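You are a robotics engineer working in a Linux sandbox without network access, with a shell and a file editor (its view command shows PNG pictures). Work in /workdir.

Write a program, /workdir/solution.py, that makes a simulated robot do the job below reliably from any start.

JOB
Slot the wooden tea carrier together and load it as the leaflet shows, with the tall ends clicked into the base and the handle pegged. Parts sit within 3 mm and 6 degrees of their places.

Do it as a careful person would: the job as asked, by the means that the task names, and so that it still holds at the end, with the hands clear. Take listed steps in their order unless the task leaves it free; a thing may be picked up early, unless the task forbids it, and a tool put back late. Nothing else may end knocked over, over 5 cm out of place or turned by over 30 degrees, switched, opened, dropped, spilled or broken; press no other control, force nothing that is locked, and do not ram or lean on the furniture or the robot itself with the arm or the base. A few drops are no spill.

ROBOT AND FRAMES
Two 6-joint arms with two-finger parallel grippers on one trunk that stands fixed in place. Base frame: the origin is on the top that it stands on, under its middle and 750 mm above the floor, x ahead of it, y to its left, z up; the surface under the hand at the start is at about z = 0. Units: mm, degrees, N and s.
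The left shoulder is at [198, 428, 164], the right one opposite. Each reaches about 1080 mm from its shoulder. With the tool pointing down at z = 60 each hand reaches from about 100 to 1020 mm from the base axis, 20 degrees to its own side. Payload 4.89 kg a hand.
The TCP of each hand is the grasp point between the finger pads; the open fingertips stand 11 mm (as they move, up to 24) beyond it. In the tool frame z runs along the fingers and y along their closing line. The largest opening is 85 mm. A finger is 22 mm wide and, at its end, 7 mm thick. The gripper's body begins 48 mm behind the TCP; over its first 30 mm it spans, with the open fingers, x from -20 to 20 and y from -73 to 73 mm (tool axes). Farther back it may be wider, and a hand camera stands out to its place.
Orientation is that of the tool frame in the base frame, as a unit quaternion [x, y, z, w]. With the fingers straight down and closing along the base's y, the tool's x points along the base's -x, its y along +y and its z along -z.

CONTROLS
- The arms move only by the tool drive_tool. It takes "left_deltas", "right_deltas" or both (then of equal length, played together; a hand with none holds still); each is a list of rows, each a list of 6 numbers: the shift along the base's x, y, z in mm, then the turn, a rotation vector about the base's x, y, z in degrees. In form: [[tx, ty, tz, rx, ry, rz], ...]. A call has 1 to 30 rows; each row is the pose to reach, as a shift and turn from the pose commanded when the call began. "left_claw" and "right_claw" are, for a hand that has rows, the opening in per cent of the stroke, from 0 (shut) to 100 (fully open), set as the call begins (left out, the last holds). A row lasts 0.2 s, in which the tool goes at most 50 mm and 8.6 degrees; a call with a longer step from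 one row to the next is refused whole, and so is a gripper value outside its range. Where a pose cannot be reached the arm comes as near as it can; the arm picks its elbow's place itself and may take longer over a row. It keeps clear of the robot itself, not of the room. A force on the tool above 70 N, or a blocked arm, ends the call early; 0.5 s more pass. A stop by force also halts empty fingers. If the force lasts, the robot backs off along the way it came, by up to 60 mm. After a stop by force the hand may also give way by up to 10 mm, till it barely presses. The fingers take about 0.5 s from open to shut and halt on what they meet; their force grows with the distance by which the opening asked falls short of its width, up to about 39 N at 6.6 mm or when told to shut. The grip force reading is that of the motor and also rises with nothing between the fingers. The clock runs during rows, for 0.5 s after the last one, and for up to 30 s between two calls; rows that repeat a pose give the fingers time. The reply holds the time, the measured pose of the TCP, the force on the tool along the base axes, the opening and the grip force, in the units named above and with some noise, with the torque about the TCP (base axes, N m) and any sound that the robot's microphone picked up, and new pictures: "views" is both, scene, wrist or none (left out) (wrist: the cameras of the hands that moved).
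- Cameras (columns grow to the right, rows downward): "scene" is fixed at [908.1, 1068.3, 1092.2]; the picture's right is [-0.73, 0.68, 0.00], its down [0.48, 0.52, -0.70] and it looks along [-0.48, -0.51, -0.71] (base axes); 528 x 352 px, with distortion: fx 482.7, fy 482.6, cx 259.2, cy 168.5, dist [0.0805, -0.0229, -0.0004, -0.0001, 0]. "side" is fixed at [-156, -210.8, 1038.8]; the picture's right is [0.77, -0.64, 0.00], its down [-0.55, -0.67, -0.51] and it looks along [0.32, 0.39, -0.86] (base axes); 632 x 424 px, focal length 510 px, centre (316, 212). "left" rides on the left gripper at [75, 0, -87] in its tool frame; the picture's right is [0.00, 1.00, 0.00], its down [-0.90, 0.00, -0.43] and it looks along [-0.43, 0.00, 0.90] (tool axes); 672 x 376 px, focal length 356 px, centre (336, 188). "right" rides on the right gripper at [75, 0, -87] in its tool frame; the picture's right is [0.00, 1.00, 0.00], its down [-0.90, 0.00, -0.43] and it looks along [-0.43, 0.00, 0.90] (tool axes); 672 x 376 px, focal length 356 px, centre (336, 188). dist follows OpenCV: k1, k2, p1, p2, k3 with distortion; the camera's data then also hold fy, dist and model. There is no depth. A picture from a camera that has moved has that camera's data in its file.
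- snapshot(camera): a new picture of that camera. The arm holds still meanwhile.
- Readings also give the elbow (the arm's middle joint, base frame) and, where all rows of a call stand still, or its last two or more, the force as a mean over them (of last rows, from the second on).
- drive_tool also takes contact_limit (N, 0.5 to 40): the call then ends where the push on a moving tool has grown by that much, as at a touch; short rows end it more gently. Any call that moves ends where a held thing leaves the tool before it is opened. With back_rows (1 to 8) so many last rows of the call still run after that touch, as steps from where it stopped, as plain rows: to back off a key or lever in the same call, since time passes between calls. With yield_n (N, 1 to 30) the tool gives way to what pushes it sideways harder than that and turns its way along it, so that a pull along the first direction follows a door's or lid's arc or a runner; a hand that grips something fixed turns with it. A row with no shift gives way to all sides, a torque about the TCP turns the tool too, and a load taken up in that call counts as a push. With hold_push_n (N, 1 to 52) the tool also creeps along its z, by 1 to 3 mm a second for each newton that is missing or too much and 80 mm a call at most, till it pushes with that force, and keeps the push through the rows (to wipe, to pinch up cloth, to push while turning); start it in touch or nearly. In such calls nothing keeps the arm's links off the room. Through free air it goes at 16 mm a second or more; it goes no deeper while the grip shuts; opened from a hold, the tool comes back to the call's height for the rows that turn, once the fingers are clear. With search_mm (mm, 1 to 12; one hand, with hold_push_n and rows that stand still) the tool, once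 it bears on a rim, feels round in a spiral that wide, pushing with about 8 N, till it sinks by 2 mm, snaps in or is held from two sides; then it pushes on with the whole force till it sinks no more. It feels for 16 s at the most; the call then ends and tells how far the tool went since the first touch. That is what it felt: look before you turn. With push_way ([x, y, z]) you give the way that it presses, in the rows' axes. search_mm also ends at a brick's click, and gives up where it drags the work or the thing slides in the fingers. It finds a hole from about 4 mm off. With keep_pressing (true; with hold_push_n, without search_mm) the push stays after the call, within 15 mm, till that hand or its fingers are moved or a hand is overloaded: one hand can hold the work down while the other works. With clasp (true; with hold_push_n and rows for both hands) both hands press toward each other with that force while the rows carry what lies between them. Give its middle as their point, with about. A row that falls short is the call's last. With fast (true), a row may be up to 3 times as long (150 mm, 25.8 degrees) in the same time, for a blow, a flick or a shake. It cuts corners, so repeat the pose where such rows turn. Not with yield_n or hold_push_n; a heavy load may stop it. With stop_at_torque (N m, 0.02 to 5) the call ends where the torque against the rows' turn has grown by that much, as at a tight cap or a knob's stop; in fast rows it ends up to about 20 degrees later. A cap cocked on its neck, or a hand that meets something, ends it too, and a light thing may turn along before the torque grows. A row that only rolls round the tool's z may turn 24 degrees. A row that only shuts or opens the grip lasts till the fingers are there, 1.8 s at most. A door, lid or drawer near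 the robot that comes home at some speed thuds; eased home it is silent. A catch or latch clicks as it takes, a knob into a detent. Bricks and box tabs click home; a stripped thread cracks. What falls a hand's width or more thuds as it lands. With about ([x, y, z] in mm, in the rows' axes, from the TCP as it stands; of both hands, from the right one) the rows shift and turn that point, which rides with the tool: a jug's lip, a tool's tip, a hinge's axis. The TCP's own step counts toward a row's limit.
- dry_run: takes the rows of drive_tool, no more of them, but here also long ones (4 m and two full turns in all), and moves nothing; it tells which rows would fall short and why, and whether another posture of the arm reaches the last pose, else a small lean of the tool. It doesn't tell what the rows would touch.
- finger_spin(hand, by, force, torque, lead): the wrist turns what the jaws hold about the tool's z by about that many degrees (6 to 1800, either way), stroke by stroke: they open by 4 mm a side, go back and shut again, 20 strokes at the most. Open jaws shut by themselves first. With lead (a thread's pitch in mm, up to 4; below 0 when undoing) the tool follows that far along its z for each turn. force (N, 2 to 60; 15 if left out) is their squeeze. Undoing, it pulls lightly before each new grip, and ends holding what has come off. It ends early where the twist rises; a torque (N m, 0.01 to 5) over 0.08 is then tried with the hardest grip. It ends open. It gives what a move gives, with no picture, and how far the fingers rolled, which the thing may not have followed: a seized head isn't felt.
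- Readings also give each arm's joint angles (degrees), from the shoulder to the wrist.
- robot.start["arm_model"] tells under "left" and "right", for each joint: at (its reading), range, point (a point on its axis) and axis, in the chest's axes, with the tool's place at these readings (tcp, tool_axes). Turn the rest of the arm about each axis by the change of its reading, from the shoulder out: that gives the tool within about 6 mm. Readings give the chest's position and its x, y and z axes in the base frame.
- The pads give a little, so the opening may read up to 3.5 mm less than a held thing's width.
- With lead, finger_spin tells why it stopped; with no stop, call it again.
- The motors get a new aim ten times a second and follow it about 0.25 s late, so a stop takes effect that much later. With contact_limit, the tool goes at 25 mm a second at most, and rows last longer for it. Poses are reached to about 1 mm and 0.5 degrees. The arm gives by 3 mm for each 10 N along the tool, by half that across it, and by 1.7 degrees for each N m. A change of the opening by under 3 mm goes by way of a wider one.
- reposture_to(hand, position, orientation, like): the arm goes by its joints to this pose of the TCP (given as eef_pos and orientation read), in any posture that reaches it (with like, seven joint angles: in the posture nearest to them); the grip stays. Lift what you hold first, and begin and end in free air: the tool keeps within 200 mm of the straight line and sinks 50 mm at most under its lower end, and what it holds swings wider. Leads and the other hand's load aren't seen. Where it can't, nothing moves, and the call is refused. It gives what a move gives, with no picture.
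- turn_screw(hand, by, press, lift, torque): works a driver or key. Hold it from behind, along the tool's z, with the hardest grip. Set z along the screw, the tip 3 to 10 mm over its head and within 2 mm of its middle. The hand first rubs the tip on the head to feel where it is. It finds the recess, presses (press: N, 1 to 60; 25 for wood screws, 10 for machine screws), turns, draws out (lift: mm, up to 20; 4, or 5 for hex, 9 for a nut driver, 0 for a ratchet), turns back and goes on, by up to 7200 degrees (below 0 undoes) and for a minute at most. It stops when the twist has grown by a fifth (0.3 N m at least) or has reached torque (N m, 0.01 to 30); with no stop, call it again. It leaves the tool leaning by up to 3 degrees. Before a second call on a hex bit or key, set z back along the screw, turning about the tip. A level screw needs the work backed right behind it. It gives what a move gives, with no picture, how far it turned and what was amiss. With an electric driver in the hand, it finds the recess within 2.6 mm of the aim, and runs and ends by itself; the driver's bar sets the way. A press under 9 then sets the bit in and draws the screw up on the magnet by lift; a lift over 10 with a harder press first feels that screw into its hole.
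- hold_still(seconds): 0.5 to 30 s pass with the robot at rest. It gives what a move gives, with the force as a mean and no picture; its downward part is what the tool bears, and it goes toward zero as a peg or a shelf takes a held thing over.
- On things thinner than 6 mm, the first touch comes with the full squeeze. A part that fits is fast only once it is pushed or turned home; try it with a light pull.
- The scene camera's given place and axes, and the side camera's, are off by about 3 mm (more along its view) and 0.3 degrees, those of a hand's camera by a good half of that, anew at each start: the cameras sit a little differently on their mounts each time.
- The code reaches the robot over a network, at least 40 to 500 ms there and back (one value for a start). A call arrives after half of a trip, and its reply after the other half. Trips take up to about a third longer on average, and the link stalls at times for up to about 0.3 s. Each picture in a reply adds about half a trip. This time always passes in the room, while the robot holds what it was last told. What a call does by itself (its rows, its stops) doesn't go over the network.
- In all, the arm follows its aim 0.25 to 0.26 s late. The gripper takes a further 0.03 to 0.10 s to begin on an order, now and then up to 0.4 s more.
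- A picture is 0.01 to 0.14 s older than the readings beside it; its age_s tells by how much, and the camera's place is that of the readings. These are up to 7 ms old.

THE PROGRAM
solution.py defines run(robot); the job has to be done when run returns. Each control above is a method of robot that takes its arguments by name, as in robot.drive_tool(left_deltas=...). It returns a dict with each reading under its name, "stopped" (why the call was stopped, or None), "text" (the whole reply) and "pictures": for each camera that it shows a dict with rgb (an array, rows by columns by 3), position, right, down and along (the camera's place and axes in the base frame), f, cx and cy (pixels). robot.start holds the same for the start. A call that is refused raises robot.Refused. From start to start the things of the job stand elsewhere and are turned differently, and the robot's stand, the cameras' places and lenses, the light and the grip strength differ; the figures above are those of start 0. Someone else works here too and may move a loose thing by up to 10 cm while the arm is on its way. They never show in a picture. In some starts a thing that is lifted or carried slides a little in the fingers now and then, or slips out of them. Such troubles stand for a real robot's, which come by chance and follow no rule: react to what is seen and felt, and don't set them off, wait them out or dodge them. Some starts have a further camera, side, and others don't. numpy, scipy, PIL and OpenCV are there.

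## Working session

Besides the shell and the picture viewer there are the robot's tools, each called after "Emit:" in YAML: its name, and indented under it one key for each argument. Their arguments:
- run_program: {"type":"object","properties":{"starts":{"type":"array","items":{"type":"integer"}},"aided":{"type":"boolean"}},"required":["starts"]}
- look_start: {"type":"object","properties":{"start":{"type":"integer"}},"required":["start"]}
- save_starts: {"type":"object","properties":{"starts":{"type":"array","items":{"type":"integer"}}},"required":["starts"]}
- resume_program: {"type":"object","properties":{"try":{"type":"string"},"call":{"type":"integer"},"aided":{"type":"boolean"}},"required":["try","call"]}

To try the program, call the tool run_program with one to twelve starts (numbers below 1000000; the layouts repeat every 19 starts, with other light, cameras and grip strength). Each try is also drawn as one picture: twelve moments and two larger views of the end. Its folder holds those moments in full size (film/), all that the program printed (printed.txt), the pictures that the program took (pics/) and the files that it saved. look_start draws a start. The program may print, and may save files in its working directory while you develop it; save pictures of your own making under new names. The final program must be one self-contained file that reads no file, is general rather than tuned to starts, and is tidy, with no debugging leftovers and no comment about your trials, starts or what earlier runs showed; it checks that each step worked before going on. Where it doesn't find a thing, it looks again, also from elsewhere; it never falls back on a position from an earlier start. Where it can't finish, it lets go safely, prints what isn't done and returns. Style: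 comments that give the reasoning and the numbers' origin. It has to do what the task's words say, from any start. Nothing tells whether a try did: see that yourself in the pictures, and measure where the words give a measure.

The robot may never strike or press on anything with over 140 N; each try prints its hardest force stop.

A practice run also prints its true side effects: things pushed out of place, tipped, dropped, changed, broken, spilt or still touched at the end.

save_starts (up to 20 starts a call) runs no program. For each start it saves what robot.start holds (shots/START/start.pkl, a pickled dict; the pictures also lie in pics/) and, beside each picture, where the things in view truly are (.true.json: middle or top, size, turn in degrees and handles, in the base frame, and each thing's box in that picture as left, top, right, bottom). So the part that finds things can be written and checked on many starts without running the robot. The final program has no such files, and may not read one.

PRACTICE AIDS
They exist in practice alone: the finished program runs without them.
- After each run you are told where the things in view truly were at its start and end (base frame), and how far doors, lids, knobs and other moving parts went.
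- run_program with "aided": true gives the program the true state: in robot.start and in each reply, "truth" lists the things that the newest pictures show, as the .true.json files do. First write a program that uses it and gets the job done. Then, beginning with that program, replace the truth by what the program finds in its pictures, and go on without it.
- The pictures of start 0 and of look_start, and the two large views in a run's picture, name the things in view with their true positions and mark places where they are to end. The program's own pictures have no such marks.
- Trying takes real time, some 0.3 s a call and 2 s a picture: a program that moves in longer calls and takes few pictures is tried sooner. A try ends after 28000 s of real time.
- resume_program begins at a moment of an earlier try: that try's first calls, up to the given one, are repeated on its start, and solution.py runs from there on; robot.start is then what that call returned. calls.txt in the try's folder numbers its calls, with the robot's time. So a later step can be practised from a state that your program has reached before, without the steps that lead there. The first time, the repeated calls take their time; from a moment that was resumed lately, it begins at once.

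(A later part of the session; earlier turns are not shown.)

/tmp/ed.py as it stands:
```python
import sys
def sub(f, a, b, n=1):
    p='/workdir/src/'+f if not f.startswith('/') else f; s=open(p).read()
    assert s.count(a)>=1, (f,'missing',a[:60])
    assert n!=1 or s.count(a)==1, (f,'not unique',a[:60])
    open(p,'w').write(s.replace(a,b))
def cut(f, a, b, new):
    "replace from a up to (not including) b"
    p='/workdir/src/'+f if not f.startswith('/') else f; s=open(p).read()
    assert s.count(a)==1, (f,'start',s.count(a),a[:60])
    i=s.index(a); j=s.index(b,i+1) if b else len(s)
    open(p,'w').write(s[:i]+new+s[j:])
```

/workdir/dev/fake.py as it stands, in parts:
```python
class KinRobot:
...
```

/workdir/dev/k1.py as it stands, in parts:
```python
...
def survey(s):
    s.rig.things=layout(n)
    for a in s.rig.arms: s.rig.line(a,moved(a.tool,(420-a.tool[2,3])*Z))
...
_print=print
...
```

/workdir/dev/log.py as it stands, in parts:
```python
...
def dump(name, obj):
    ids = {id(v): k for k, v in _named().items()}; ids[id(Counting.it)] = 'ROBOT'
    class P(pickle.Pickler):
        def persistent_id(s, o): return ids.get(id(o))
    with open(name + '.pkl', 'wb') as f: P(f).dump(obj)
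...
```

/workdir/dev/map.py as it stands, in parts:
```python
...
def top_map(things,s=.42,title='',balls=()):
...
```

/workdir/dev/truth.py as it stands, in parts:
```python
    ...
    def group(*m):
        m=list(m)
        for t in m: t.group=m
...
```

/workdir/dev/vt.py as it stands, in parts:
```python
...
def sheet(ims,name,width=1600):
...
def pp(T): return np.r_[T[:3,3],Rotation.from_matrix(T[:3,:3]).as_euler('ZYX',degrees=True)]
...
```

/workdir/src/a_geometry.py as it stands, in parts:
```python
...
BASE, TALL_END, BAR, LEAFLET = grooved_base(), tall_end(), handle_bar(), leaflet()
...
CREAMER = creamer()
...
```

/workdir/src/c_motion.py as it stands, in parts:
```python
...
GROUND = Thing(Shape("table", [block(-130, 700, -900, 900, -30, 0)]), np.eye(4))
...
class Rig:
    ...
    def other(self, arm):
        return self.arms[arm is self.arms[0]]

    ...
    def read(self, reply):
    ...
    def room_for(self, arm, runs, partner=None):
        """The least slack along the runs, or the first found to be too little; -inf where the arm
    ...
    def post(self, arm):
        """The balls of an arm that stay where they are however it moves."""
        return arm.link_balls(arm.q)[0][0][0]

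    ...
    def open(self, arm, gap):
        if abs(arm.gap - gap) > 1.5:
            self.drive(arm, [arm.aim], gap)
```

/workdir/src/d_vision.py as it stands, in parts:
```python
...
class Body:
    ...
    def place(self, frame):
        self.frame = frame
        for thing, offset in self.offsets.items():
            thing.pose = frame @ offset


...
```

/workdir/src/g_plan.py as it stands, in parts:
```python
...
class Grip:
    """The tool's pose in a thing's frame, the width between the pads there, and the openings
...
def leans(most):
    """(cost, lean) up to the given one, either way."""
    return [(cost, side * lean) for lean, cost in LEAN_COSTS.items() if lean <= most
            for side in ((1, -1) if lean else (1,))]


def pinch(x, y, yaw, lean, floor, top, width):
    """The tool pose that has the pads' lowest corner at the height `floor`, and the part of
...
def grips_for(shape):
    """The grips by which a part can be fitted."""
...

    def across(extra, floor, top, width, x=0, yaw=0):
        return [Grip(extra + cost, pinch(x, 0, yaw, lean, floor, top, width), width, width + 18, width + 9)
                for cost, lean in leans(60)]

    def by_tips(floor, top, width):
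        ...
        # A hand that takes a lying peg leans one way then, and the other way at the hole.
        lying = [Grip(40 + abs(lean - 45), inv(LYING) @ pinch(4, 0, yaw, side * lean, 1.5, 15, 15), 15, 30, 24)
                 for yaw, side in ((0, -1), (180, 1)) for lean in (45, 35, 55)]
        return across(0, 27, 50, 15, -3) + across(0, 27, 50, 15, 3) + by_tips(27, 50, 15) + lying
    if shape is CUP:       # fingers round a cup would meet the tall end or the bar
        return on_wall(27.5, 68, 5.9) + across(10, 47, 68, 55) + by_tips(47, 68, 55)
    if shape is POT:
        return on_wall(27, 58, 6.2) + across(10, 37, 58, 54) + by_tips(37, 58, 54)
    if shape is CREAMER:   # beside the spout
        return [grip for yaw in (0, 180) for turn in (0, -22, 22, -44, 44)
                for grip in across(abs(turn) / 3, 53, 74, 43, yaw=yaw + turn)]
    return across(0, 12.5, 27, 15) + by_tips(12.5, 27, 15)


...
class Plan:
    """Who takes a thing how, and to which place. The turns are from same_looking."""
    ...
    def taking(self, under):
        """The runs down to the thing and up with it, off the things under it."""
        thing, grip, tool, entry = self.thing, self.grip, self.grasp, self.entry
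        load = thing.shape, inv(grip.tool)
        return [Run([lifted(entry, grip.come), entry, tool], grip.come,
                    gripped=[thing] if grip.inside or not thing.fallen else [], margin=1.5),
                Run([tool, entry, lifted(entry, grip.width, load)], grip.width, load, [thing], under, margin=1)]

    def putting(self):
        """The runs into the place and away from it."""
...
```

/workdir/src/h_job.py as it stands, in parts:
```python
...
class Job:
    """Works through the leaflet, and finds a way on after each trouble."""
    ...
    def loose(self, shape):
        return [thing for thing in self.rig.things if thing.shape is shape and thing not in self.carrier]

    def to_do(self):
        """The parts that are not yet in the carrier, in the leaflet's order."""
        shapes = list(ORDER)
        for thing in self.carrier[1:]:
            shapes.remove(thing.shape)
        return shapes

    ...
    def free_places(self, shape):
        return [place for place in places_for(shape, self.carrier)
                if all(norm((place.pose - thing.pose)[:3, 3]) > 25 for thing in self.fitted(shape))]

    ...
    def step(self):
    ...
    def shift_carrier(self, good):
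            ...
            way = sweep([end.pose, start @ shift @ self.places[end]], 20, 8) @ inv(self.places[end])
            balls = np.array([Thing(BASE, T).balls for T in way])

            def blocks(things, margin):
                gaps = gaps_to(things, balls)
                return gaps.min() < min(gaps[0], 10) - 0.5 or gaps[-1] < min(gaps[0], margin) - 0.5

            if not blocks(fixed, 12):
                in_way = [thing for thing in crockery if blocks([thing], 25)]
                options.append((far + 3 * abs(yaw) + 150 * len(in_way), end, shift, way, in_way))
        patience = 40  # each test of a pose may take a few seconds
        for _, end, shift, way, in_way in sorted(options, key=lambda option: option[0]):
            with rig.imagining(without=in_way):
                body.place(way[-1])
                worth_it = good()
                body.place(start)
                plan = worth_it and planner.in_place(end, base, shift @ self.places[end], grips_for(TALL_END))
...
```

```bash
cd /workdir; cat dev/log.py; cat dev/kall.sh; cat dev/k1.py; cat dev/off.py
```

```text
# ---- development log (not part of the final program) ----
import pickle, time, base64, zlib, io, traceback, builtins
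np.set_printoptions(precision=1, suppress=True, linewidth=200)
LOG = None
def log(*a):
    global LOG
    LOG = LOG or open('log.txt', 'a')
    builtins.print(*a, file=LOG, flush=True)
def print(*a):
    log('>>', *a)
    if 'is in its place' not in a[0] and SAID.get(a[0][:40], 0) < 2: builtins.print(f'#{Counting.it.n}', a[0][:110])
    SAID[a[0][:40]] = SAID.get(a[0][:40], 0) + 1
SAID = {}
def pp(T): return np.r_[T[:3,3],Rotation.from_matrix(T[:3,:3]).as_euler('ZYX',degrees=True)].round(1)
class Counting:
    def __init__(s, robot, n=0): s.r, s.n, s.start, s.Refused, s.seen = robot, n, robot.start, robot.Refused, {}; Counting.it = s; s.t0 = time.time(); s.truths = {}
    def __getattr__(s, name):
        f = getattr(s.r, name)
        def call(**k):
            out = f(**k); s.n += 1; s.last = out
            if name != 'snapshot':
                a = 'left' if 'left_deltas' in k else 'right'
                extra = [l for l in out['text'].splitlines() if ':' not in l[:24] or l.startswith(('heard', 'stopped', 'note'))]
                log(f'   #{s.n} t{out["time_s"]:.0f}', a[0], len(k[a + '_deltas']), {q: v for q, v in k.items() if 'deltas' not in q} or '', np.array(out[a + '_eef_pos']), 'F', np.array(out[a + '_force']), 'gap', out[a + '_finger_gap'], *extra)
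            else:
                log(f'   #{s.n} snap', k['camera'])
                if out.get('truth'): s.truths[s.n] = out['truth']; pickle.dump(out['truth'], open(f'truth_{s.n}.pkl', 'wb'))
            return out
        return call
def _named():
    g = {k: v for k, v in globals().items() if isinstance(v, (type, Shape, Thing)) and getattr(v, '__module__', None) == Thing.__module__}
    return g
def save_state(job):
    ids = {id(v): k for k, v in _named().items()}; ids[id(job.rig.robot)] = 'ROBOT'
    class P(pickle.Pickler):
        def persistent_id(s, o): return ids.get(id(o))
    pics = {k: {q: v for q, v in p.items() if q != 'rgb'} for k, p in job.rig.robot.start['pictures'].items()}
    with open(f'state_{job.rig.robot.n}.pkl', 'wb') as f: P(f).dump((job, pics))
def load_state(robot, data):
    g = dict(_named(), ROBOT=robot)
    class U(pickle.Unpickler):
        def persistent_load(s, k): return g[k]
    job, pics = U(io.BytesIO(data)).load()
    robot.start = dict(robot.start, pictures={k: dict(p, rgb=np.zeros((376, 672, 3), np.uint8)) for k, p in pics.items()})
    return job
def shot(view, members, things, name, s=2):
    im = cv2.resize(view.rgb[:, :, ::-1], None, fx=s, fy=s, interpolation=cv2.INTER_CUBIC)
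    P, _, _ = edges_in(view, list(members), things)
    for p in (view.project(P) + .5) * s - .5: cv2.circle(im, tuple(np.round(p * 8).astype(int)), 6, (0, 255, 0), -1, cv2.LINE_AA, 3)
    cv2.imwrite(name + '.jpg', im[::-1, ::-1])
def wrapped(cls, name):
    def deco(g):
        f = getattr(cls, name); setattr(cls, name, lambda *a, **k: g(f, *a, **k))
    return deco
@wrapped(Job, 'step')
def _(f, s):
    Counting.it.job = s; save_state(s); log(f'== step at #{s.rig.robot.n} real {time.time() - s.rig.robot.t0:.0f}s cpu {time.process_time():.0f}s'); return f(s)
@wrapped(Hands, 'grasp')
def _(f, s, plan, r):
    log('GRASP', plan.thing.name, pp(plan.thing.pose), plan.arm.name, 'grip', pp(plan.grip.tool), 'to', plan.place.host.name, pp(plan.place.at), 'drop', plan.place.drop)
    h = f(s, plan, r); log(' grasped at', pp(plan.thing.pose), 'hold off', untwist(h @ plan.grip.tool)); return h
def dump(name, obj):
    ids = {id(v): k for k, v in _named().items()}; ids[id(Counting.it)] = 'ROBOT'
    class P(pickle.Pickler):
        def persistent_id(s, o): return ids.get(id(o))
    with open(name + '.pkl', 'wb') as f: P(f).dump(obj)
View.__getstate__ = lambda s: {k: v for k, v in s.__dict__.items() if k not in ('rgb', 'light', 'field')}
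@wrapped(Eyes, 'look')
def _(f, s, arm):
    v = f(s, arm); v.call = s.rig.robot.n; v.position = np.array(s.rig.robot.last['pictures'][arm.name]['position']); return v
def truth_line(thing, views):
    "true offset of a thing from the base, beside the believed one"
    ts = [t for v in views for t in Counting.it.truths.get(v.call, ())]
    base = [t for t in ts if t['name'] == 'grooved base']; b = [t for t in Counting.it.job.rig.things if t.shape is BASE][0]
    ts = [t for t in ts if thing.name.split()[-1] in t['name'].split()[1:] and norm(np.array(t['centre']) - thing.middle) < 30]
    if not ts or not base: return ''
    t = min(ts, key=lambda t: norm(np.array(t['centre']) - thing.middle))
    R = pose(yaw=yaw_of(b.pose))[:3, :3]
    true = R.T @ (np.array(t['centre']) - base[-1]['centre']); mine = R.T @ (thing.middle - b.middle)
    return f"TRUE {true} tilt {t['tilt']} yaw {wrap(t['yaw'] - base[-1]['yaw'], 180):.0f} mine-true {mine - true} tilt {tilt_of(thing.pose):.1f}"
@wrapped(Hands, 'measure')
def _(f, s, plan, views, **k):
    dump(f'm{s.rig.robot.n}', (s, plan, views, k))
    g, h = plan.arm.grip, plan.place.host.pose; f(s, plan, views, **k); T = s.rig.things
    log(f' measured m{s.rig.robot.n}', plan.thing.name, len(views), 'slip', untwist(plan.arm.grip @ inv(g)), 'host', untwist(inv(h) @ plan.place.host.pose)[[0, 1, 2, 5]], 'sup', np.array([100 * support([v], [plan.thing], T) for v in views]).astype(int), 'goal', pp(inv(plan.goal) @ plan.thing.pose), truth_line(plan.thing, views))
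    for k, v in enumerate(views): shot(v, plan.place.host.group + [plan.thing], T, f'm{s.rig.robot.n}_{k}')
for _name in ('lower', 'slide', 'peg'):
    @wrapped(Hands, _name)
    def _(f, s, plan, _name=_name):
        ok = f(s, plan); log(' ', _name, ok, pp(inv(plan.goal) @ plan.thing.pose)); return ok
@wrapped(Hands, 'peg_top')
def _(f, s, plan):
    h = f(s, plan); log(' peg top', round(h, 1)); return h
@wrapped(Job, 'error_of')
def _(f, s, thing, views):
    dump(f'c{s.rig.robot.n}_{thing.name[:3]}', (s, thing, views))
    e = f(s, thing, views)
    log(f' error c{s.rig.robot.n}', thing.name, len(views), None if e is None else round(e, 2), pp(inv(s.carrier[0].pose @ s.places[thing]) @ thing.pose)[:4], 'sup', round(support(views, [thing], s.rig.things), 2), truth_line(thing, views))
    for k, v in enumerate(views): shot(v, s.carrier, s.rig.things, f'c{s.rig.robot.n}_{k}')
    return e
@wrapped(Job, 'mend')
def _(f, s, thing):
    print(f'mend {thing.name} {s.errors.get(thing, 0):.2f}'); f(s, thing)
@wrapped(Eyes, 'confirm')
def _(f, s, group, views, *a):
    b = group[0].pose; ok = f(s, group, views, *a)
    log(' confirm', group[0].name, ok, untwist(inv(b) @ group[0].pose)[[0, 1, 5]], round(support(views, group, s.rig.things), 2)); return ok
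@wrapped(Eyes, 'survey')
def _(f, s):
    f(s)
    for t in s.rig.things:
        if t is t.group[0]: log(' found', t.name, pp(t.pose))
    for a in s.rig.arms: log(' eye', a.name, untwist(a.eye), round(a.level, 1))
_run = run
def run(robot):
    if 'BLOB' in globals():
        robot = Counting(robot, CALL); job = load_state(robot, zlib.decompress(base64.b64decode(BLOB))); job.rig.read(robot.start)
        job.eyes.survey = lambda: None
        globals()['Job'] = lambda robot: job
    else:
        robot = Counting(robot)
    try: _run(robot)
    finally: log(f'== end at #{robot.n} real {time.time() - robot.t0:.0f}s cpu {time.process_time():.0f}s')
#!/bin/bash
# kinematic job on the given layouts, two at a time
cd /workdir; printf '%s\n' "$@" | OMP_NUM_THREADS=1 xargs -P2 -I{} sh -c 'timeout ${TMO:-200} python3 dev/k1.py {} 2>&1 | tail -3 | sed "s/ (T\[[^]]*\])//g" | cut -c1-900 || true'
"whole job on the kinematic stand-in, with seeing and feeling left out"
import warnings; warnings.simplefilter('ignore')
exec(open('/workdir/dev/vt.py').read()); exec(open('/workdir/dev/fake.py').read())
def look(s,arm):
    s.robot.pics+=1
    return Sight(arm,s.rig.other(arm),arm.tool,arm.q,s.robot.start['pictures'][arm.name])
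Eyes.look=look; Eyes.confirm=lambda *a,**k: True
def fit(*a,**k): pass
def support(*a,**k): return 1
Hands.measure=lambda *a,**k: None
def lower(s,plan): s.rig.clicks+=plan.thing.shape is TALL_END; s.rig.line(plan.arm,plan.putting()[0].poses[-1]); return True
Hands.lower=lower; Hands.slide=lambda s,p: lower(s,p); Hands.peg=lambda s,p: lower(s,p); Hands.peg_top=lambda *a: 0
Job.inspect=lambda s: setattr(s,"inspected",True); Job.error_of=lambda *a: 0
_grasp=Hands.grasp
def grasp(s,plan,r):
    s.rig.robot.width=plan.grip.width
    lean=np.degrees(np.arccos(-plan.grasp[2,2]))
    out.append(f'{plan.thing.name[:3]}:{plan.arm.name[0]}'+(f'{lean:.0f}' if lean>1 else '')+('>T' if plan.place.host is GROUND else '')+(f'>{pp(inv(plan.thing.pose)@plan.place.pose)[[0,1,3]].round()}' if plan.thing.group[0].shape is BASE else ''))
    return _grasp(s,plan,r)
Hands.grasp=grasp
_watch=Hands.watch
def watch(s,plan,**a):
    v=_watch(s,plan,**a)
    if v and a: out.append('(T%s)'%(inv(plan.thing.pose)@v[0].camera)[:3,3].round())
    if not v: out.append('(noview%s)'%('T' if a else ''))
    return v
Hands.watch=watch
def survey(s):
    s.rig.things=layout(n)
    for a in s.rig.arms: s.rig.line(a,moved(a.tool,(420-a.tool[2,3])*Z))
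Eyes.survey=survey
_print=print
def print(*a,**k):
    if not a[0].startswith('The'): out.append('<<'+a[0]+'>>')
PATIENCE=1
if __name__=='__main__':
  for n in map(int,sys.argv[1:]):
    rb=KinRobot(n); out=[]; t0=time.time(); run(rb)
    _print(n,f'{time.time()-t0:.0f}s calls {rb.calls} rows {rb.rows} pics {rb.pics}',' '.join(out),flush=True)
"offline access to logged states and dumps: job=state(run,call); obj=undump(run,name)"
import warnings; warnings.simplefilter('ignore')
import os; os.environ['OMP_NUM_THREADS']='1'
exec(open('/workdir/dev/vt.py').read())
import io, re
def _un(run, name):
    n=int(run.split('start')[1]); rb=FakeRobot(n%19)
    g={k:v for k,v in globals().items() if isinstance(v,(type,Shape,Thing))}; g['ROBOT']=rb
    class U(pickle.Unpickler):
        def persistent_load(s,k): return g[k]
    return U(open(f'/workdir/runs/{run}/{name}.pkl','rb')).load()
def state(run, call): return _un(run,f'state_{call}')[0]
_pics={}
def revive(run, v):
    if run not in _pics: _pics[run]={f[:-5]+'.png':np.array((lambda p:p.get('camera',p))(json.load(open(f)))['position']) for f in glob.glob(f'/workdir/runs/{run}/pics/*.json') if '.true' not in f}
    c=[f for f,p in _pics[run].items() if norm(p-v.position)<0.3]
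    f=min(c,key=lambda f:abs(int(f.split('/')[-1].split('_')[0])-v.call))
    v.rgb=cv2.imread(f)[:,:,::-1].copy(); v.light=LINEAR[v.rgb]; v.field=edge_field(v.rgb); v.file=f
def undump(run, name):
    o=_un(run,name)
    for v in o[2]: revive(run,v)
    return o
def truth_at(run, call): return load(f'/workdir/runs/{run}/truth_{call}.pkl')
def views_of(run, first=0, last=10**6, rig=None):
    "the hand pictures of a run as Views (arm gaps open), by call number"
    n=int(run.split('start')[1]); rb=FakeRobot(n%19); rig=rig or Rig(rb); views={}
    for a in rig.arms: a.tool=moved(a.tool,(420-a.tool[2,3])*Z); a.q=a.solve(a.tool)[0]
    for f in sorted(glob.glob(f'/workdir/runs/{run}/pics/*.png')):
        k=int(f.split('/')[-1].split('_')[0])
        if k==0 or k>last: continue
        arm=[a for a in rig.arms if a.name in f.split('/')[-1]][0]
        p=dict(rb.start['pictures'][arm.name]); p.update(pic_of(f))
        arm.tool=camera_pose(p)@inv(arm.lens); arm.q=arm.solve(arm.tool)[0]
        if k>=first: views[k]=View(arm,rig.other(arm),p)
    return rig,views
```

```bash
cd /workdir; cat dev/k2.py; cat dev/map.py; cat dev/fake.py; cat dev/vt.py; ls -la v/a.png
```

```text
__name__='x'; exec(open('/workdir/dev/k1.py').read()); exec(open('/workdir/dev/map.py').read().split('\n',1)[1])
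n=8; rb=KinRobot(n); out=[]; job=Job(rb); job.eyes.survey()
while job.to_do()[0] is not CREAMER or job.holder: job.step()
_print(out)
rig=job.rig; t=job.loose(CREAMER)[0]; places=job.free_places(CREAMER)
sheet([top_map(rig.things,.8)],'a')
for arm in rig.arms:
    for g in grips_for(CREAMER):
        p=Plan(arm,t,g); s=rig.room_for(arm,p.taking([t]),rig.post(rig.other(arm)))
        p.place=places[0]; s2=rig.room_for(arm,p.putting(),rig.post(rig.other(arm)))
        if max(s,s2)>-3: _print(arm.name,pp(g.tool).round(),round(s,1),round(s2,1))
exec(open('/workdir/dev/vt.py').read())
def top_map(things,s=.42,title='',balls=()):
    W,H=int(1500*s),int(900*s); im=np.full((H,W,3),255,np.uint8)
    def P(p): p=np.atleast_2d(p); return np.c_[(850-p[:,1])*s,(720-p[:,0])*s].round().astype(np.int32)
    for t in things+[KEEP_OUT[2]]:
        for so in t.shape.solids[:1 if t.shape is MAST else 9]:
            cv2.polylines(im,[cv2.convexHull(P(apply(t.pose,so.corners)))],True,{TALL_END:(0,0,255),PEG:(0,0,255),BAR:(0,140,0),POT:(255,0,0),LID:(255,100,0),CREAMER:(255,0,255)}.get(t.shape,(0,0,0)))
        if t.shape is CREAMER: cv2.line(im,tuple(P(t.middle)[0]),tuple(P(apply(t.pose,(40,0,0)))[0]),(255,0,255))
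        if t.shape in (PEG,LID,POT): cv2.putText(im,t.name[:3],tuple(P(t.middle)[0]+(8,0)),0,.35,(0,0,0))
    for y in (-420,420):
        cv2.circle(im,tuple(P([60,y])[0]),int(77*s),(128,128,128),-1); cv2.circle(im,tuple(P([60,y])[0]),int(205*s),(200,200,200))
    for b in balls: cv2.circle(im,tuple(P(b)[0]),int(b[3]*s),(0,160,255))
    cv2.putText(im,title,(5,20),0,.7,(0,0,0)); cv2.rectangle(im,(0,0),(W-1,H-1),(0,0,0)); return im
if __name__=='__main__' and len(sys.argv)>1: sheet([top_map(layout(int(n)),title=n) for n in sys.argv[1:]],'a',1920)
class KinRobot:
    "kinematic stand-in: rows are reached exactly; pictures are blank"
    class Refused(Exception): pass
    def __init__(s,n):
        s.start=load(f'/workdir/shots/{n}/start.pkl'); s.rig=Rig(s); s.state=dict(s.start); s.n=s.calls=0; s.rows=0; s.pics=0
    def drive_tool(s,**k):
        s.calls+=1
        for a in s.rig.arms:
            rows=k.get(a.name+'_deltas')
            if rows:
                R=np.array([[0]*6]+rows); d=np.array([delta(twist(p),twist(q)) for p,q in zip(R,R[1:])])
                assert len(rows)<=30 and norm(d[:,:3]).max()<=50 and norm(d[:,3:]).max()<=8.6,(len(rows),norm(d[:,:3]).max(),norm(d[:,3:]).max())
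                s.rows+=len(rows)
                T=twist(np.array(rows[-1])); T[:3,:3]=T[:3,:3]@a.aim[:3,:3]; T[:3,3]+=a.aim[:3,3]; a.aim=T
                q=a.solve(T)[0]; assert not np.isnan(q[0]),T
                s.state[a.name+'_eef_pos']=T[:3,3].tolist(); s.state[a.name+'_orientation']=Rotation.from_matrix(T[:3,:3]).as_quat(); s.state[a.name+'_joint angles']=np.insert(q,2,0)
                if a.name+'_claw' in k: s.state[a.name+'_finger_gap']=k[a.name+'_claw']*.85 or s.width
        return dict(s.state,stopped=None,text='')
    def snapshot(s,camera):
        s.pics+=1
        a=[a for a in s.rig.arms if a.name==camera][0]; C=a.aim@a.lens
        return dict(pictures={camera:dict(s.start['pictures'][camera],right=C[:3,0],down=C[:3,1],along=C[:3,2],position=C[:3,3])})
import sys, glob, pickle, time
src=''.join(open(f).read() for f in sorted(glob.glob('/workdir/src/*.py')))
exec(src)
np.set_printoptions(precision=2, suppress=True, linewidth=170)
def load(f): return pickle.load(open(f,'rb'))
class FakeRobot:
    def __init__(s,n=0): s.start=load(f'/workdir/shots/{n}/start.pkl')
    class Refused(Exception): pass
def view_of(f, rig):
    d=load(f); rig.read(d['read']); p=d['pic']
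    arm=min(rig.arms,key=lambda a:norm(a.tool[:3,3]-p['position']))
    arm.tool=moved(camera_pose(p)@inv(arm.lens),arm.level*Z)
    return View(arm,rig.other(arm),p)
SH={'grooved base':BASE,'tall end':TALL_END,'cross board':CROSS,'centre board':CENTRE,'side rail':RAIL,'handle bar':BAR,'locking peg':PEG,'flowered tea cup':CUP,'steel creamer':CREAMER,'blue sugar pot':POT,'blue pot lid':LID}
def draw(view, members, things=(), s=2, crop=None, gain=1.0):
    im=(255*(view.rgb[:,:,::-1]/255.)**(1/gain)).astype(np.uint8)
    im=cv2.resize(im,None,fx=s,fy=s,interpolation=cv2.INTER_CUBIC)
    P,T,E=edges_in(view,list(members),things)
    uv=(view.project(P)+.5)*s-.5
    for p in uv: cv2.circle(im,tuple(np.round(p*8).astype(int)),6,(0,255,0),-1,cv2.LINE_AA,3)
    if crop is not None and len(uv):
        a=np.maximum(uv.min(0)-crop*s,0).astype(int); b=(uv.max(0)+crop*s).astype(int); im=im[a[1]:b[1],a[0]:b[0]]
    return np.ascontiguousarray(im[::-1,::-1])
def sheet(ims,name,width=1600):
    rows=[];row=[];w=0
    for i in ims:
        if row and w+i.shape[1]>width: rows.append(row);row=[];w=0
        row.append(i);w+=i.shape[1]+3
    rows.append(row)
    rows=[np.hstack([np.pad(i,((0,max(j.shape[0] for j in r)-i.shape[0]+3),(0,3),(0,0))) for i in r]) for r in rows]
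    W=max(r.shape[1] for r in rows)
    cv2.imwrite(f'/workdir/v/{name}.png',np.vstack([np.pad(r,((0,0),(0,W-r.shape[1]),(0,0))) for r in rows]))
def pp(T): return np.r_[T[:3,3],Rotation.from_matrix(T[:3,:3]).as_euler('ZYX',degrees=True)]
exec(open('/workdir/dev/truth.py').read())
def pic_of(png):
    p=json.load(open(png[:-4]+'.json')); p=p.get('camera',p); p={k:np.array(v) if isinstance(v,list) else v for k,v in p.items()}
    p['rgb']=cv2.imread(png)[:,:,::-1].copy(); return p
def survey_of(n):
    d=sorted(glob.glob(f'/workdir/runs/007_start{n}')+glob.glob(f'/workdir/runs/010_start{n}'))[-1]
    rb=FakeRobot(n); rig=Rig(rb); views=[]
    for a in rig.arms: a.tool=moved(a.tool,(420-a.tool[2,3])*Z); a.q=a.solve(a.tool)[0]
    for f in sorted(glob.glob(d+'/pics/*.png')):
        if '/000_' in f: continue
        arm=[a for a in rig.arms if a.name in f.split('/')[-1]][0]
        p=dict(rb.start['pictures'][arm.name]); p.update(pic_of(f))
        arm.tool=camera_pose(p)@inv(arm.lens); arm.q=arm.solve(arm.tool)[0]
        views.append(View(arm,rig.other(arm),p))
    return rig,views
def layout(n):
    "the things of a layout, from the survey's finds"
    KN={k.shape.name:k for k in KITS}; things=[]
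    for name,T in load(f'/workdir/shots/{n}/found.pkl'):
        if name=='creamer': T=[t for t in kit_from_truth(truth_of(n)) if t.shape is CREAMER][0].pose
        things+=[Thing(LEAFLET,T)] if name=='leaflet' else KN[name].at(T)
    return things
-rw-r--r-- 1 agent agent 31884 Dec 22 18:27 v/a.png
```

View /workdir/v/a.png

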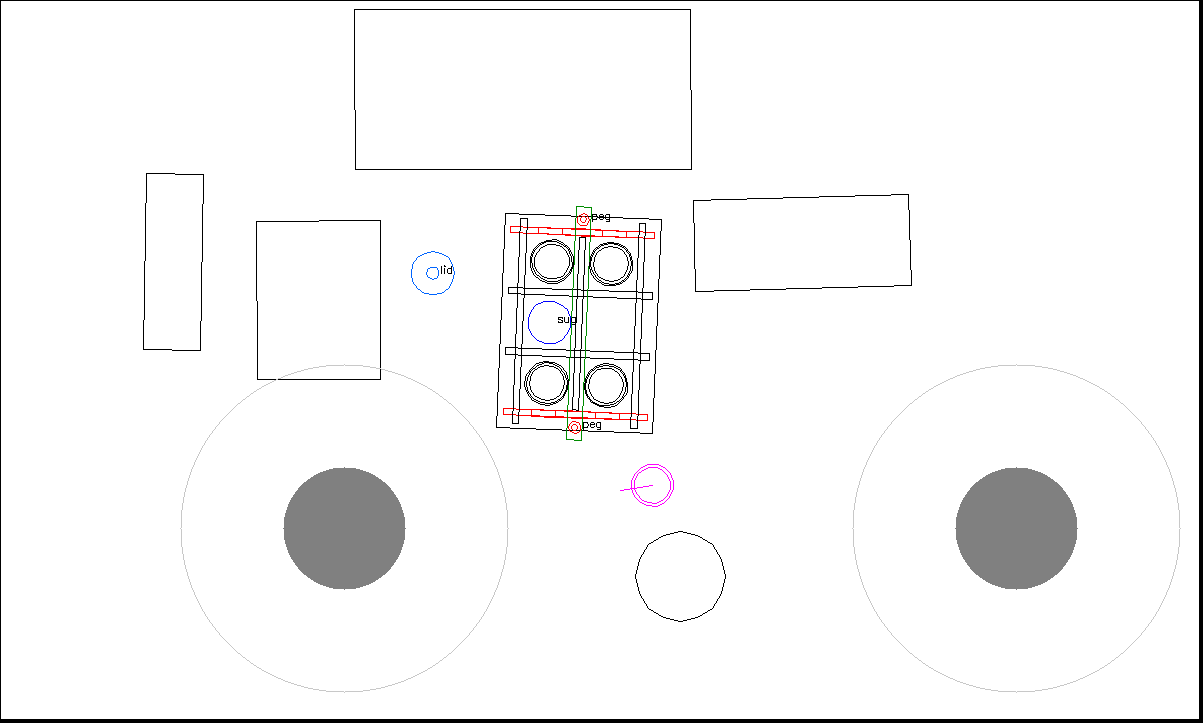

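```bash
cd /workdir; python3 - <<'E'
exec(open('/workdir/dev/ed.py').read())
sub('src/h_job.py','''                in_way = [thing for thing in crockery if blocks([thing], 25)]''','''                in_way = [thing for thing in crockery if blocks([thing], 55)]  # room for a hand''')
sub('dev/k1.py',"('>T' if plan.place.host is GROUND else '')+","('>?' if plan.place is None else '>T' if plan.place.host is GROUND else '')+")
sub('dev/k1.py',"if plan.thing.group[0].shape is BASE else ''","if plan.place and plan.thing.group[0].shape is BASE else ''")
E
dev/kall.sh 8 10 11 13 16 17
```

```text
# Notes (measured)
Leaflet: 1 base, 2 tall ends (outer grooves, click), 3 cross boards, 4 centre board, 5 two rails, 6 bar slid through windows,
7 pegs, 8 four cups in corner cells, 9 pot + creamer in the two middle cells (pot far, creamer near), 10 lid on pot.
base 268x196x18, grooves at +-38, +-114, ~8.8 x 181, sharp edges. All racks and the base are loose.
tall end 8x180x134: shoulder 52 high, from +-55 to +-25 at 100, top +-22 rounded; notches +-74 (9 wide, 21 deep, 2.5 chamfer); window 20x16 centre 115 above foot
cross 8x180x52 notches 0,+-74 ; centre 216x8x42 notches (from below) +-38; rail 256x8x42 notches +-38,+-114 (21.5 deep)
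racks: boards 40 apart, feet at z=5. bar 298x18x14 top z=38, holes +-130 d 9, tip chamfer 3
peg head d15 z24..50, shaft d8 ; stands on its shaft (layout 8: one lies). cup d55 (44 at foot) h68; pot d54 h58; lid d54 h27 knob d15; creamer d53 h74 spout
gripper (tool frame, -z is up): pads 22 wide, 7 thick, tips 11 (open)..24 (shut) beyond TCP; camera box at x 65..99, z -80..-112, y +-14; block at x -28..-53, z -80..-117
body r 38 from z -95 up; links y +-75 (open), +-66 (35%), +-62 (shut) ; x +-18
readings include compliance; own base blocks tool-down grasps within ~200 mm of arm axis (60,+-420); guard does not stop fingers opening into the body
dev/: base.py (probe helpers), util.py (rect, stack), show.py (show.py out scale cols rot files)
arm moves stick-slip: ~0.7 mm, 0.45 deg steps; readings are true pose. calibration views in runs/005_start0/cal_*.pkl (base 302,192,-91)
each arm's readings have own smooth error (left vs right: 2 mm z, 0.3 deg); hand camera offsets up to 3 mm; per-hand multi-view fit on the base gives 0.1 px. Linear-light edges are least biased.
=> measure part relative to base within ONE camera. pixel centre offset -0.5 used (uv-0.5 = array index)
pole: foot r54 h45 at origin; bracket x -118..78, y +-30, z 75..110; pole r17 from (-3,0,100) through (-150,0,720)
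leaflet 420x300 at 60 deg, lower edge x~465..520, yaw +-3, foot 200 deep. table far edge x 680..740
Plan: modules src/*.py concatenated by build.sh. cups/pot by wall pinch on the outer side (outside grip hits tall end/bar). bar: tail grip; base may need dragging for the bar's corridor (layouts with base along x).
## 22 Dec 13:10
src: a_geometry b_arms c_motion d_vision e_find f_eyes g_plan h_job. Survey+calibrate works on real sim (run 011, state_41.pkl). shots/N/found.pkl = found layout (dev/vt.py layout(n)); dev/p1.py = offline plan check.
dev/state.py: Counting, save_state, load_state, shot; ./blob.sh runs/X CALL -> dev/blob.py (BLOB, CALL) for resume.
Offline infeasible so far: creamer turn (1,15), bar corridor (8,13), lying peg (8), near-base things (8 creamer,10 lid,11 bar+peg,13 peg,17 pot)
10 32s calls 280 rows 1869 pics 102 tal:l tal:l cro:l cro:l cen:r sid:r sid:r han:l peg:l peg:l cup:l15 cup:r15 cup:r cup:r sug:r15 cre:l lid:l45
11 44s calls 290 rows 1968 pics 105 tal:r tal:r>[-86.  34. -40.] tal:l cro:l cro:l cen:r sid:r sid:r han:l peg:l peg:l45 cup:l15 cup:l15 cup:l cup:r sug:r15 cre:l lid:r
8 140s calls 274 rows 1933 pics 95 tal:l cup:l>T tal:l>[ 80. 139.   0.] tal:l cro:l cro:l cen:r sid:r sid:r han:l peg:l45 peg:r cup:r15 cup:r15 cup:r15 cup:r sug:r15 <<Trouble: no hand can bring the creamer to its place.>> <<Trouble: no hand can bring the creamer to its place.>> <<Giving up: no hand can bring the creamer to its place.>> <<Not done: creamer not in its place, lid not in its place.>>
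13 70s calls 298 rows 2229 pics 105 tal:l tal:l>[-20. -27. -12.] tal:l cro:l cro:l cen:r sid:r sid:r han:l peg:r peg:r45 cup:l15 cup:l15 cup:l cup:l15 sug:l15 cre:l15 lid:l
16 40s calls 296 rows 2073 pics 105 tal:l tal:l>[15. -0.  0.] tal:l15 cro:r cro:l15 cen:l sid:l sid:r han:l peg:l peg:r cup:r15 cup:r15 cup:r cup:l15 sug:l15 cre:r lid:l
17 51s calls 301 rows 2082 pics 106 tal:l tal:l cro:l cro:l cen:r sid:r sid:r han:r15 peg:l peg:l cup:l15 cup:l15 cup:l cup:l sug:r45>T sug:r15 cre:r15 lid:lTraceback (most recent call last):
  File "<stdin>", line 2, in <module>
  File "<string>", line 3, in sub
FileNotFoundError: [Errno 2] No such file or directory: '/workdir/src/src/h_job.py'
```

```bash
cd /workdir; cat dev/ed.py; python3 - <<'E'
exec(open('/workdir/dev/ed.py').read())
sub('h_job.py','''                in_way = [thing for thing in crockery if blocks([thing], 25)]''','''                in_way = [thing for thing in crockery if blocks([thing], 55)]  # room for a hand''')
sub('../dev/k1.py',"('>T' if plan.place.host is GROUND else '')+","('>?' if plan.place is None else '>T' if plan.place.host is GROUND else '')+")
sub('../dev/k1.py',"if plan.thing.group[0].shape is BASE else ''","if plan.place and plan.thing.group[0].shape is BASE else ''")
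E
dev/kall.sh 8 11 13 16
```

```text
import sys
def sub(f, a, b, n=1):
    p='/workdir/src/'+f if not f.startswith('/') else f; s=open(p).read()
    assert s.count(a)>=1, (f,'missing',a[:60])
    assert n!=1 or s.count(a)==1, (f,'not unique',a[:60])
    open(p,'w').write(s.replace(a,b))
def cut(f, a, b, new):
    "replace from a up to (not including) b"
    p='/workdir/src/'+f if not f.startswith('/') else f; s=open(p).read()
    assert s.count(a)==1, (f,'start',s.count(a),a[:60])
    i=s.index(a); j=s.index(b,i+1) if b else len(s)
    open(p,'w').write(s[:i]+new+s[j:])
11 37s calls 307 rows 2132 pics 109 tal:r cup:r>T tal:r>[-86.  34. -40.] tal:l cro:l cro:l cen:r sid:r sid:r han:l peg:l peg:l45 cup:l15 cup:l15 cup:r cup:r sug:r15 cre:l lid:r
13 67s calls 298 rows 2229 pics 105 tal:l tal:l>[-20. -27. -12.] tal:l cro:l cro:l cen:r sid:r sid:r han:l peg:r peg:r45 cup:l15 cup:l15 cup:l cup:l15 sug:l15 cre:l15 lid:l
16 41s calls 314 rows 2305 pics 109 tal:l cup:r>T tal:l>[-16. -15.  12.] tal:l15 cro:r cro:l15 cen:l sid:l sid:r han:l peg:l peg:r cup:r15 cup:r15 cup:r cup:l15 sug:l15 cre:l lid:l
8 166s calls 296 rows 2213 pics 99 tal:l cup:l>T lid:r>T tal:l>[ -0. 160.   0.] tal:l cro:l cro:l cen:r sid:r sid:r han:l peg:l45 peg:r cup:r15 cup:r15 cup:r15 cup:r sug:r15 <<Trouble: no hand can bring the creamer to its place.>> <<Trouble: no hand can bring the creamer to its place.>> <<Giving up: no hand can bring the creamer to its place.>> <<Not done: creamer not in its place, lid not in its place.>>
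```

```bash
cd /workdir; cat > dev/k2.py <<'E'
__name__='x'; exec(open('/workdir/dev/k1.py').read()); exec(open('/workdir/dev/map.py').read().split('\n',1)[1])
n=8; rb=KinRobot(n); out=[]; job=Job(rb); job.eyes.survey(); first=top_map(job.rig.things,.6)
while job.to_do()[0] is not CREAMER or job.holder: job.step()
_print(out)
rig=job.rig; t=job.loose(CREAMER)[0]; places=job.free_places(CREAMER)
sheet([first,top_map(rig.things,.6)],'a',1900)
pickle.dump([(x.name,x.pose) for x in rig.things],open('/tmp/l8.pkl','wb'))
for arm in rig.arms:
    for g in grips_for(CREAMER):
        p=Plan(arm,t,g); s=rig.room_for(arm,p.taking([t]),rig.post(rig.other(arm)))
        p.place=places[0]; s2=rig.room_for(arm,p.putting(),rig.post(rig.other(arm)))
        if max(s,s2)>-2: _print(arm.name,pp(g.tool).round(),round(s,1),round(s2,1))
E
python3 dev/k2.py
```

```text
['tal:l', 'cup:l>T', 'lid:r>T', 'tal:l>[ -0. 160.   0.]', 'tal:l', 'cro:l', 'cro:l', 'cen:r', 'sid:r', 'sid:r', 'han:l', '(T[  95. -157.  422.])', 'peg:l45', 'peg:r', 'cup:r15', 'cup:r15', 'cup:r15', 'cup:r', 'sug:r15']
left [ -0.   0.  75. 180.   0. 180.] -24.6 7.5
left [  4.   0.  77. 180. -15. 180.] -19.8 7.4
left [  7.   0.  77. 180. -30. 180.] -14.1 7.7
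left [  8.   0.  76. 180. -45. 180.] -inf 7.5
left [  7.   0.  73. 180. -60. 180.] -inf 7.7
left [  3.  -1.  77. 158. -15. 180.] -7.5 1.4
left [  7.  -3.  77. 158. -30. 180.] -7.6 4.9
left [  7.  -3.  76. 158. -45. 180.] -inf 3.0
left [   3.    1.   77. -158.  -15. -180.] -inf 1.4
left [   7.    3.   77. -158.  -30. -180.] -inf 4.9
left [   7.    3.   76. -158.  -45. -180.] -inf 3.0
left [   7.    3.   73. -158.  -60. -180.] -inf 0.9
left [  3.  -2.  77. 136. -15. 180.] -1.1 -13.1
left [  5.  -5.  77. 136. -30. 180.] -1.0 -4.8
left [  -5.   -5.   77. -136.   30. -180.] -1.4 -15.6
left [  0.  -0.  75.  -0.   0. 180.] -24.6 7.5
left [  4.  -0.  77.  -0.  15. 180.] -19.8 7.4
left [  7.  -0.  77.  -0.  30. 180.] -14.1 7.7
left [  8.  -0.  76.  -0.  45. 180.] -inf 7.5
left [  7.  -0.  73.  -0.  60. 180.] -inf 7.7
left [  3.  -1.  77. -22.  15. 180.] -7.5 1.4
left [  7.  -3.  77. -22.  30. 180.] -7.6 4.9
left [  7.  -3.  76. -22.  45. 180.] -inf 3.0
left [  7.  -3.  73. -22.  60. 180.] -inf 0.9
left [  3.   1.  77.  22.  15. 180.] -23.1 1.4
left [  7.   3.  77.  22.  30. 180.] -21.5 4.9
left [  7.   3.  76.  22.  45. 180.] -inf 3.0
left [  7.   3.  73.  22.  60. 180.] -inf 0.9
left [  3.  -2.  77. -44.  15. 180.] -1.1 -13.1
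left [  5.  -5.  77. -44.  30. 180.] -1.0 -4.8
left [ -5.  -5.  77.  44. -30. 180.] -1.4 -15.6
right [ -0.   0.  75. 180.   0. 180.] -24.6 7.5
right [  4.   0.  77. 180. -15. 180.] -19.8 7.4
right [  7.   0.  77. 180. -30. 180.] -14.1 7.7
right [  8.   0.  76. 180. -45. 180.] -15.0 7.5
right [  7.   0.  73. 180. -60. 180.] -14.4 7.7
right [  3.  -1.  77. 158. -15. 180.] -7.5 1.4
right [  7.  -3.  77. 158. -30. 180.] -7.6 4.9
right [  7.  -3.  76. 158. -45. 180.] -10.0 3.0
right [  7.  -3.  73. 158. -60. 180.] -11.1 0.9
right [   3.    1.   77. -158.  -15. -180.] -23.1 1.4
right [   7.    3.   77. -158.  -30. -180.] -21.5 4.9
right [   7.    3.   76. -158.  -45. -180.] -22.5 3.0
right [   7.    3.   73. -158.  -60. -180.] -18.2 0.9
right [  3.  -2.  77. 136. -15. 180.] -1.1 -13.1
right [  5.  -5.  77. 136. -30. 180.] -1.0 -4.8
right [  -5.   -5.   77. -136.   30. -180.] -1.4 -15.6
right [  0.  -0.  75.  -0.   0. 180.] -24.6 7.5
right [  4.  -0.  77.  -0.  15. 180.] -19.8 7.4
right [  7.  -0.  77.  -0.  30. 180.] -14.1 7.7
right [  8.  -0.  76.  -0.  45. 180.] -15.0 7.5
right [  7.  -0.  73.  -0.  60. 180.] -14.4 7.7
right [  3.  -1.  77. -22.  15. 180.] -7.5 1.4
right [  7.  -3.  77. -22.  30. 180.] -inf 4.9
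right [  7.  -3.  76. -22.  45. 180.] -inf 3.0
right [  7.  -3.  73. -22.  60. 180.] -inf 0.9
right [  3.   1.  77.  22.  15. 180.] -23.1 1.4
right [  7.   3.  77.  22.  30. 180.] -21.5 4.9
right [  7.   3.  76.  22.  45. 180.] -22.5 3.0
right [  7.   3.  73.  22.  60. 180.] -18.2 0.9
right [ -5.  -5.  77.  44. -30. 180.] -1.4 -15.6
```

View /workdir/v/a.png

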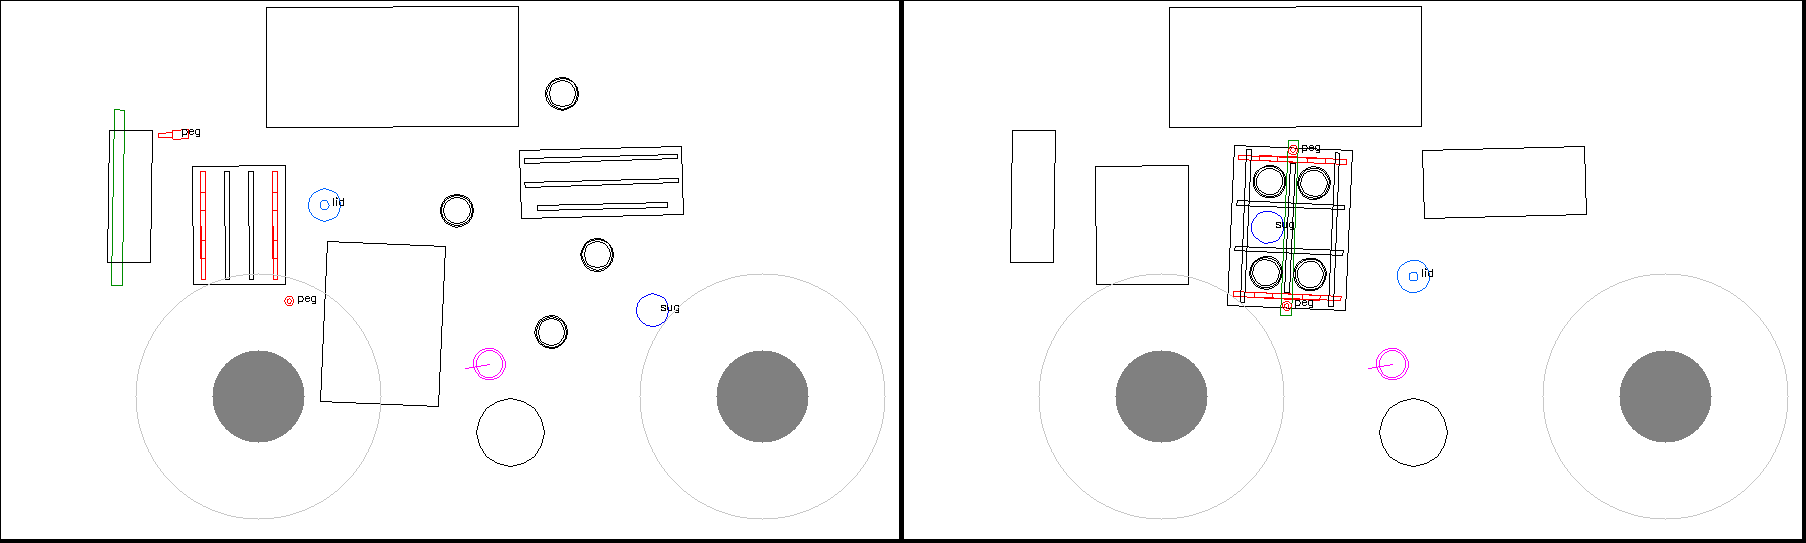

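```bash
cd /workdir; python3 - <<'E'
exec(open('/workdir/dev/ed.py').read())
sub('h_job.py','''blocks([thing], 55)]  # room for a hand''','''blocks([thing], 25)]''')
sub('g_plan.py','''    def across(extra, floor, top, width, x=0, yaw=0):
        return [Grip(extra + cost, pinch(x, 0, yaw, lean, floor, top, width), width, width + 18, width + 9)
                for cost, lean in leans(60)]
''','''    def across(extra, floor, top, width, x=0, yaw=0, room=18):
        return [Grip(extra + cost, pinch(x, 0, yaw, lean, floor, top, width), width, width + room, width + 9)
                for cost, lean in leans(60)]
''')
sub('g_plan.py','''    if shape is CREAMER:   # beside the spout
        return [grip for yaw in (0, 180) for turn in (0, -22, 22, -44, 44)
                for grip in across(abs(turn) / 3, 53, 74, 43, yaw=yaw + turn)]
''','''    if shape is CREAMER:   # beside the spout; at an angle, and opened less, where it is tight
        return [grip for yaw in (0, 180) for turn in (0, -22, 22, -44, 44)
                for grip in across(abs(turn) / 3, 53, 74, 43, yaw=yaw + turn, room=18 - abs(turn) / 5.5)]
''')
E
TMO=300 dev/kall.sh 8 0 1 2 3 4
```

```text
0 39s calls 278 rows 1888 pics 102 tal:l tal:l cro:l cro:l cen:r sid:r sid:r han:l peg:l peg:r15 cup:r15 cup:r15 cup:r cup:r sug:r15 cre:l lid:l30
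8 54s calls 307 rows 2203 pics 109 tal:l cre:l30>T tal:l>[ 50. -87.   0.] tal:l cro:l cro:l cen:l sid:r sid:r15 han:l peg:l45 peg:l15 cup:r15 cup:r15 cup:r15 cup:l sug:r15 cre:l lid:l
1 35s calls 277 rows 1745 pics 102 tal:l tal:l cro:l cro:l cen:r sid:r sid:r han:r peg:r peg:r15 cup:r15 cup:r15 cup:r15 cup:r15 sug:r15 cre:r lid:l
2 41s calls 281 rows 1993 pics 102 tal:r tal:l cro:l cro:l cen:r sid:r sid:r han:l15 peg:l peg:r15 cup:r15 cup:r cup:r15 cup:l15 sug:l15 cre:r lid:r
3 42s calls 282 rows 1900 pics 102 tal:r tal:l cro:l cro:l cen:r sid:r sid:r han:l peg:l peg:r cup:r15 cup:r15 cup:r cup:r sug:r15 cre:r lid:r
4 40s calls 278 rows 1857 pics 102 tal:r tal:l cro:l cro:l cen:r sid:r sid:r han:l peg:l peg:l cup:r cup:r15 cup:r15 cup:r15 sug:r15 cre:l lid:r
```

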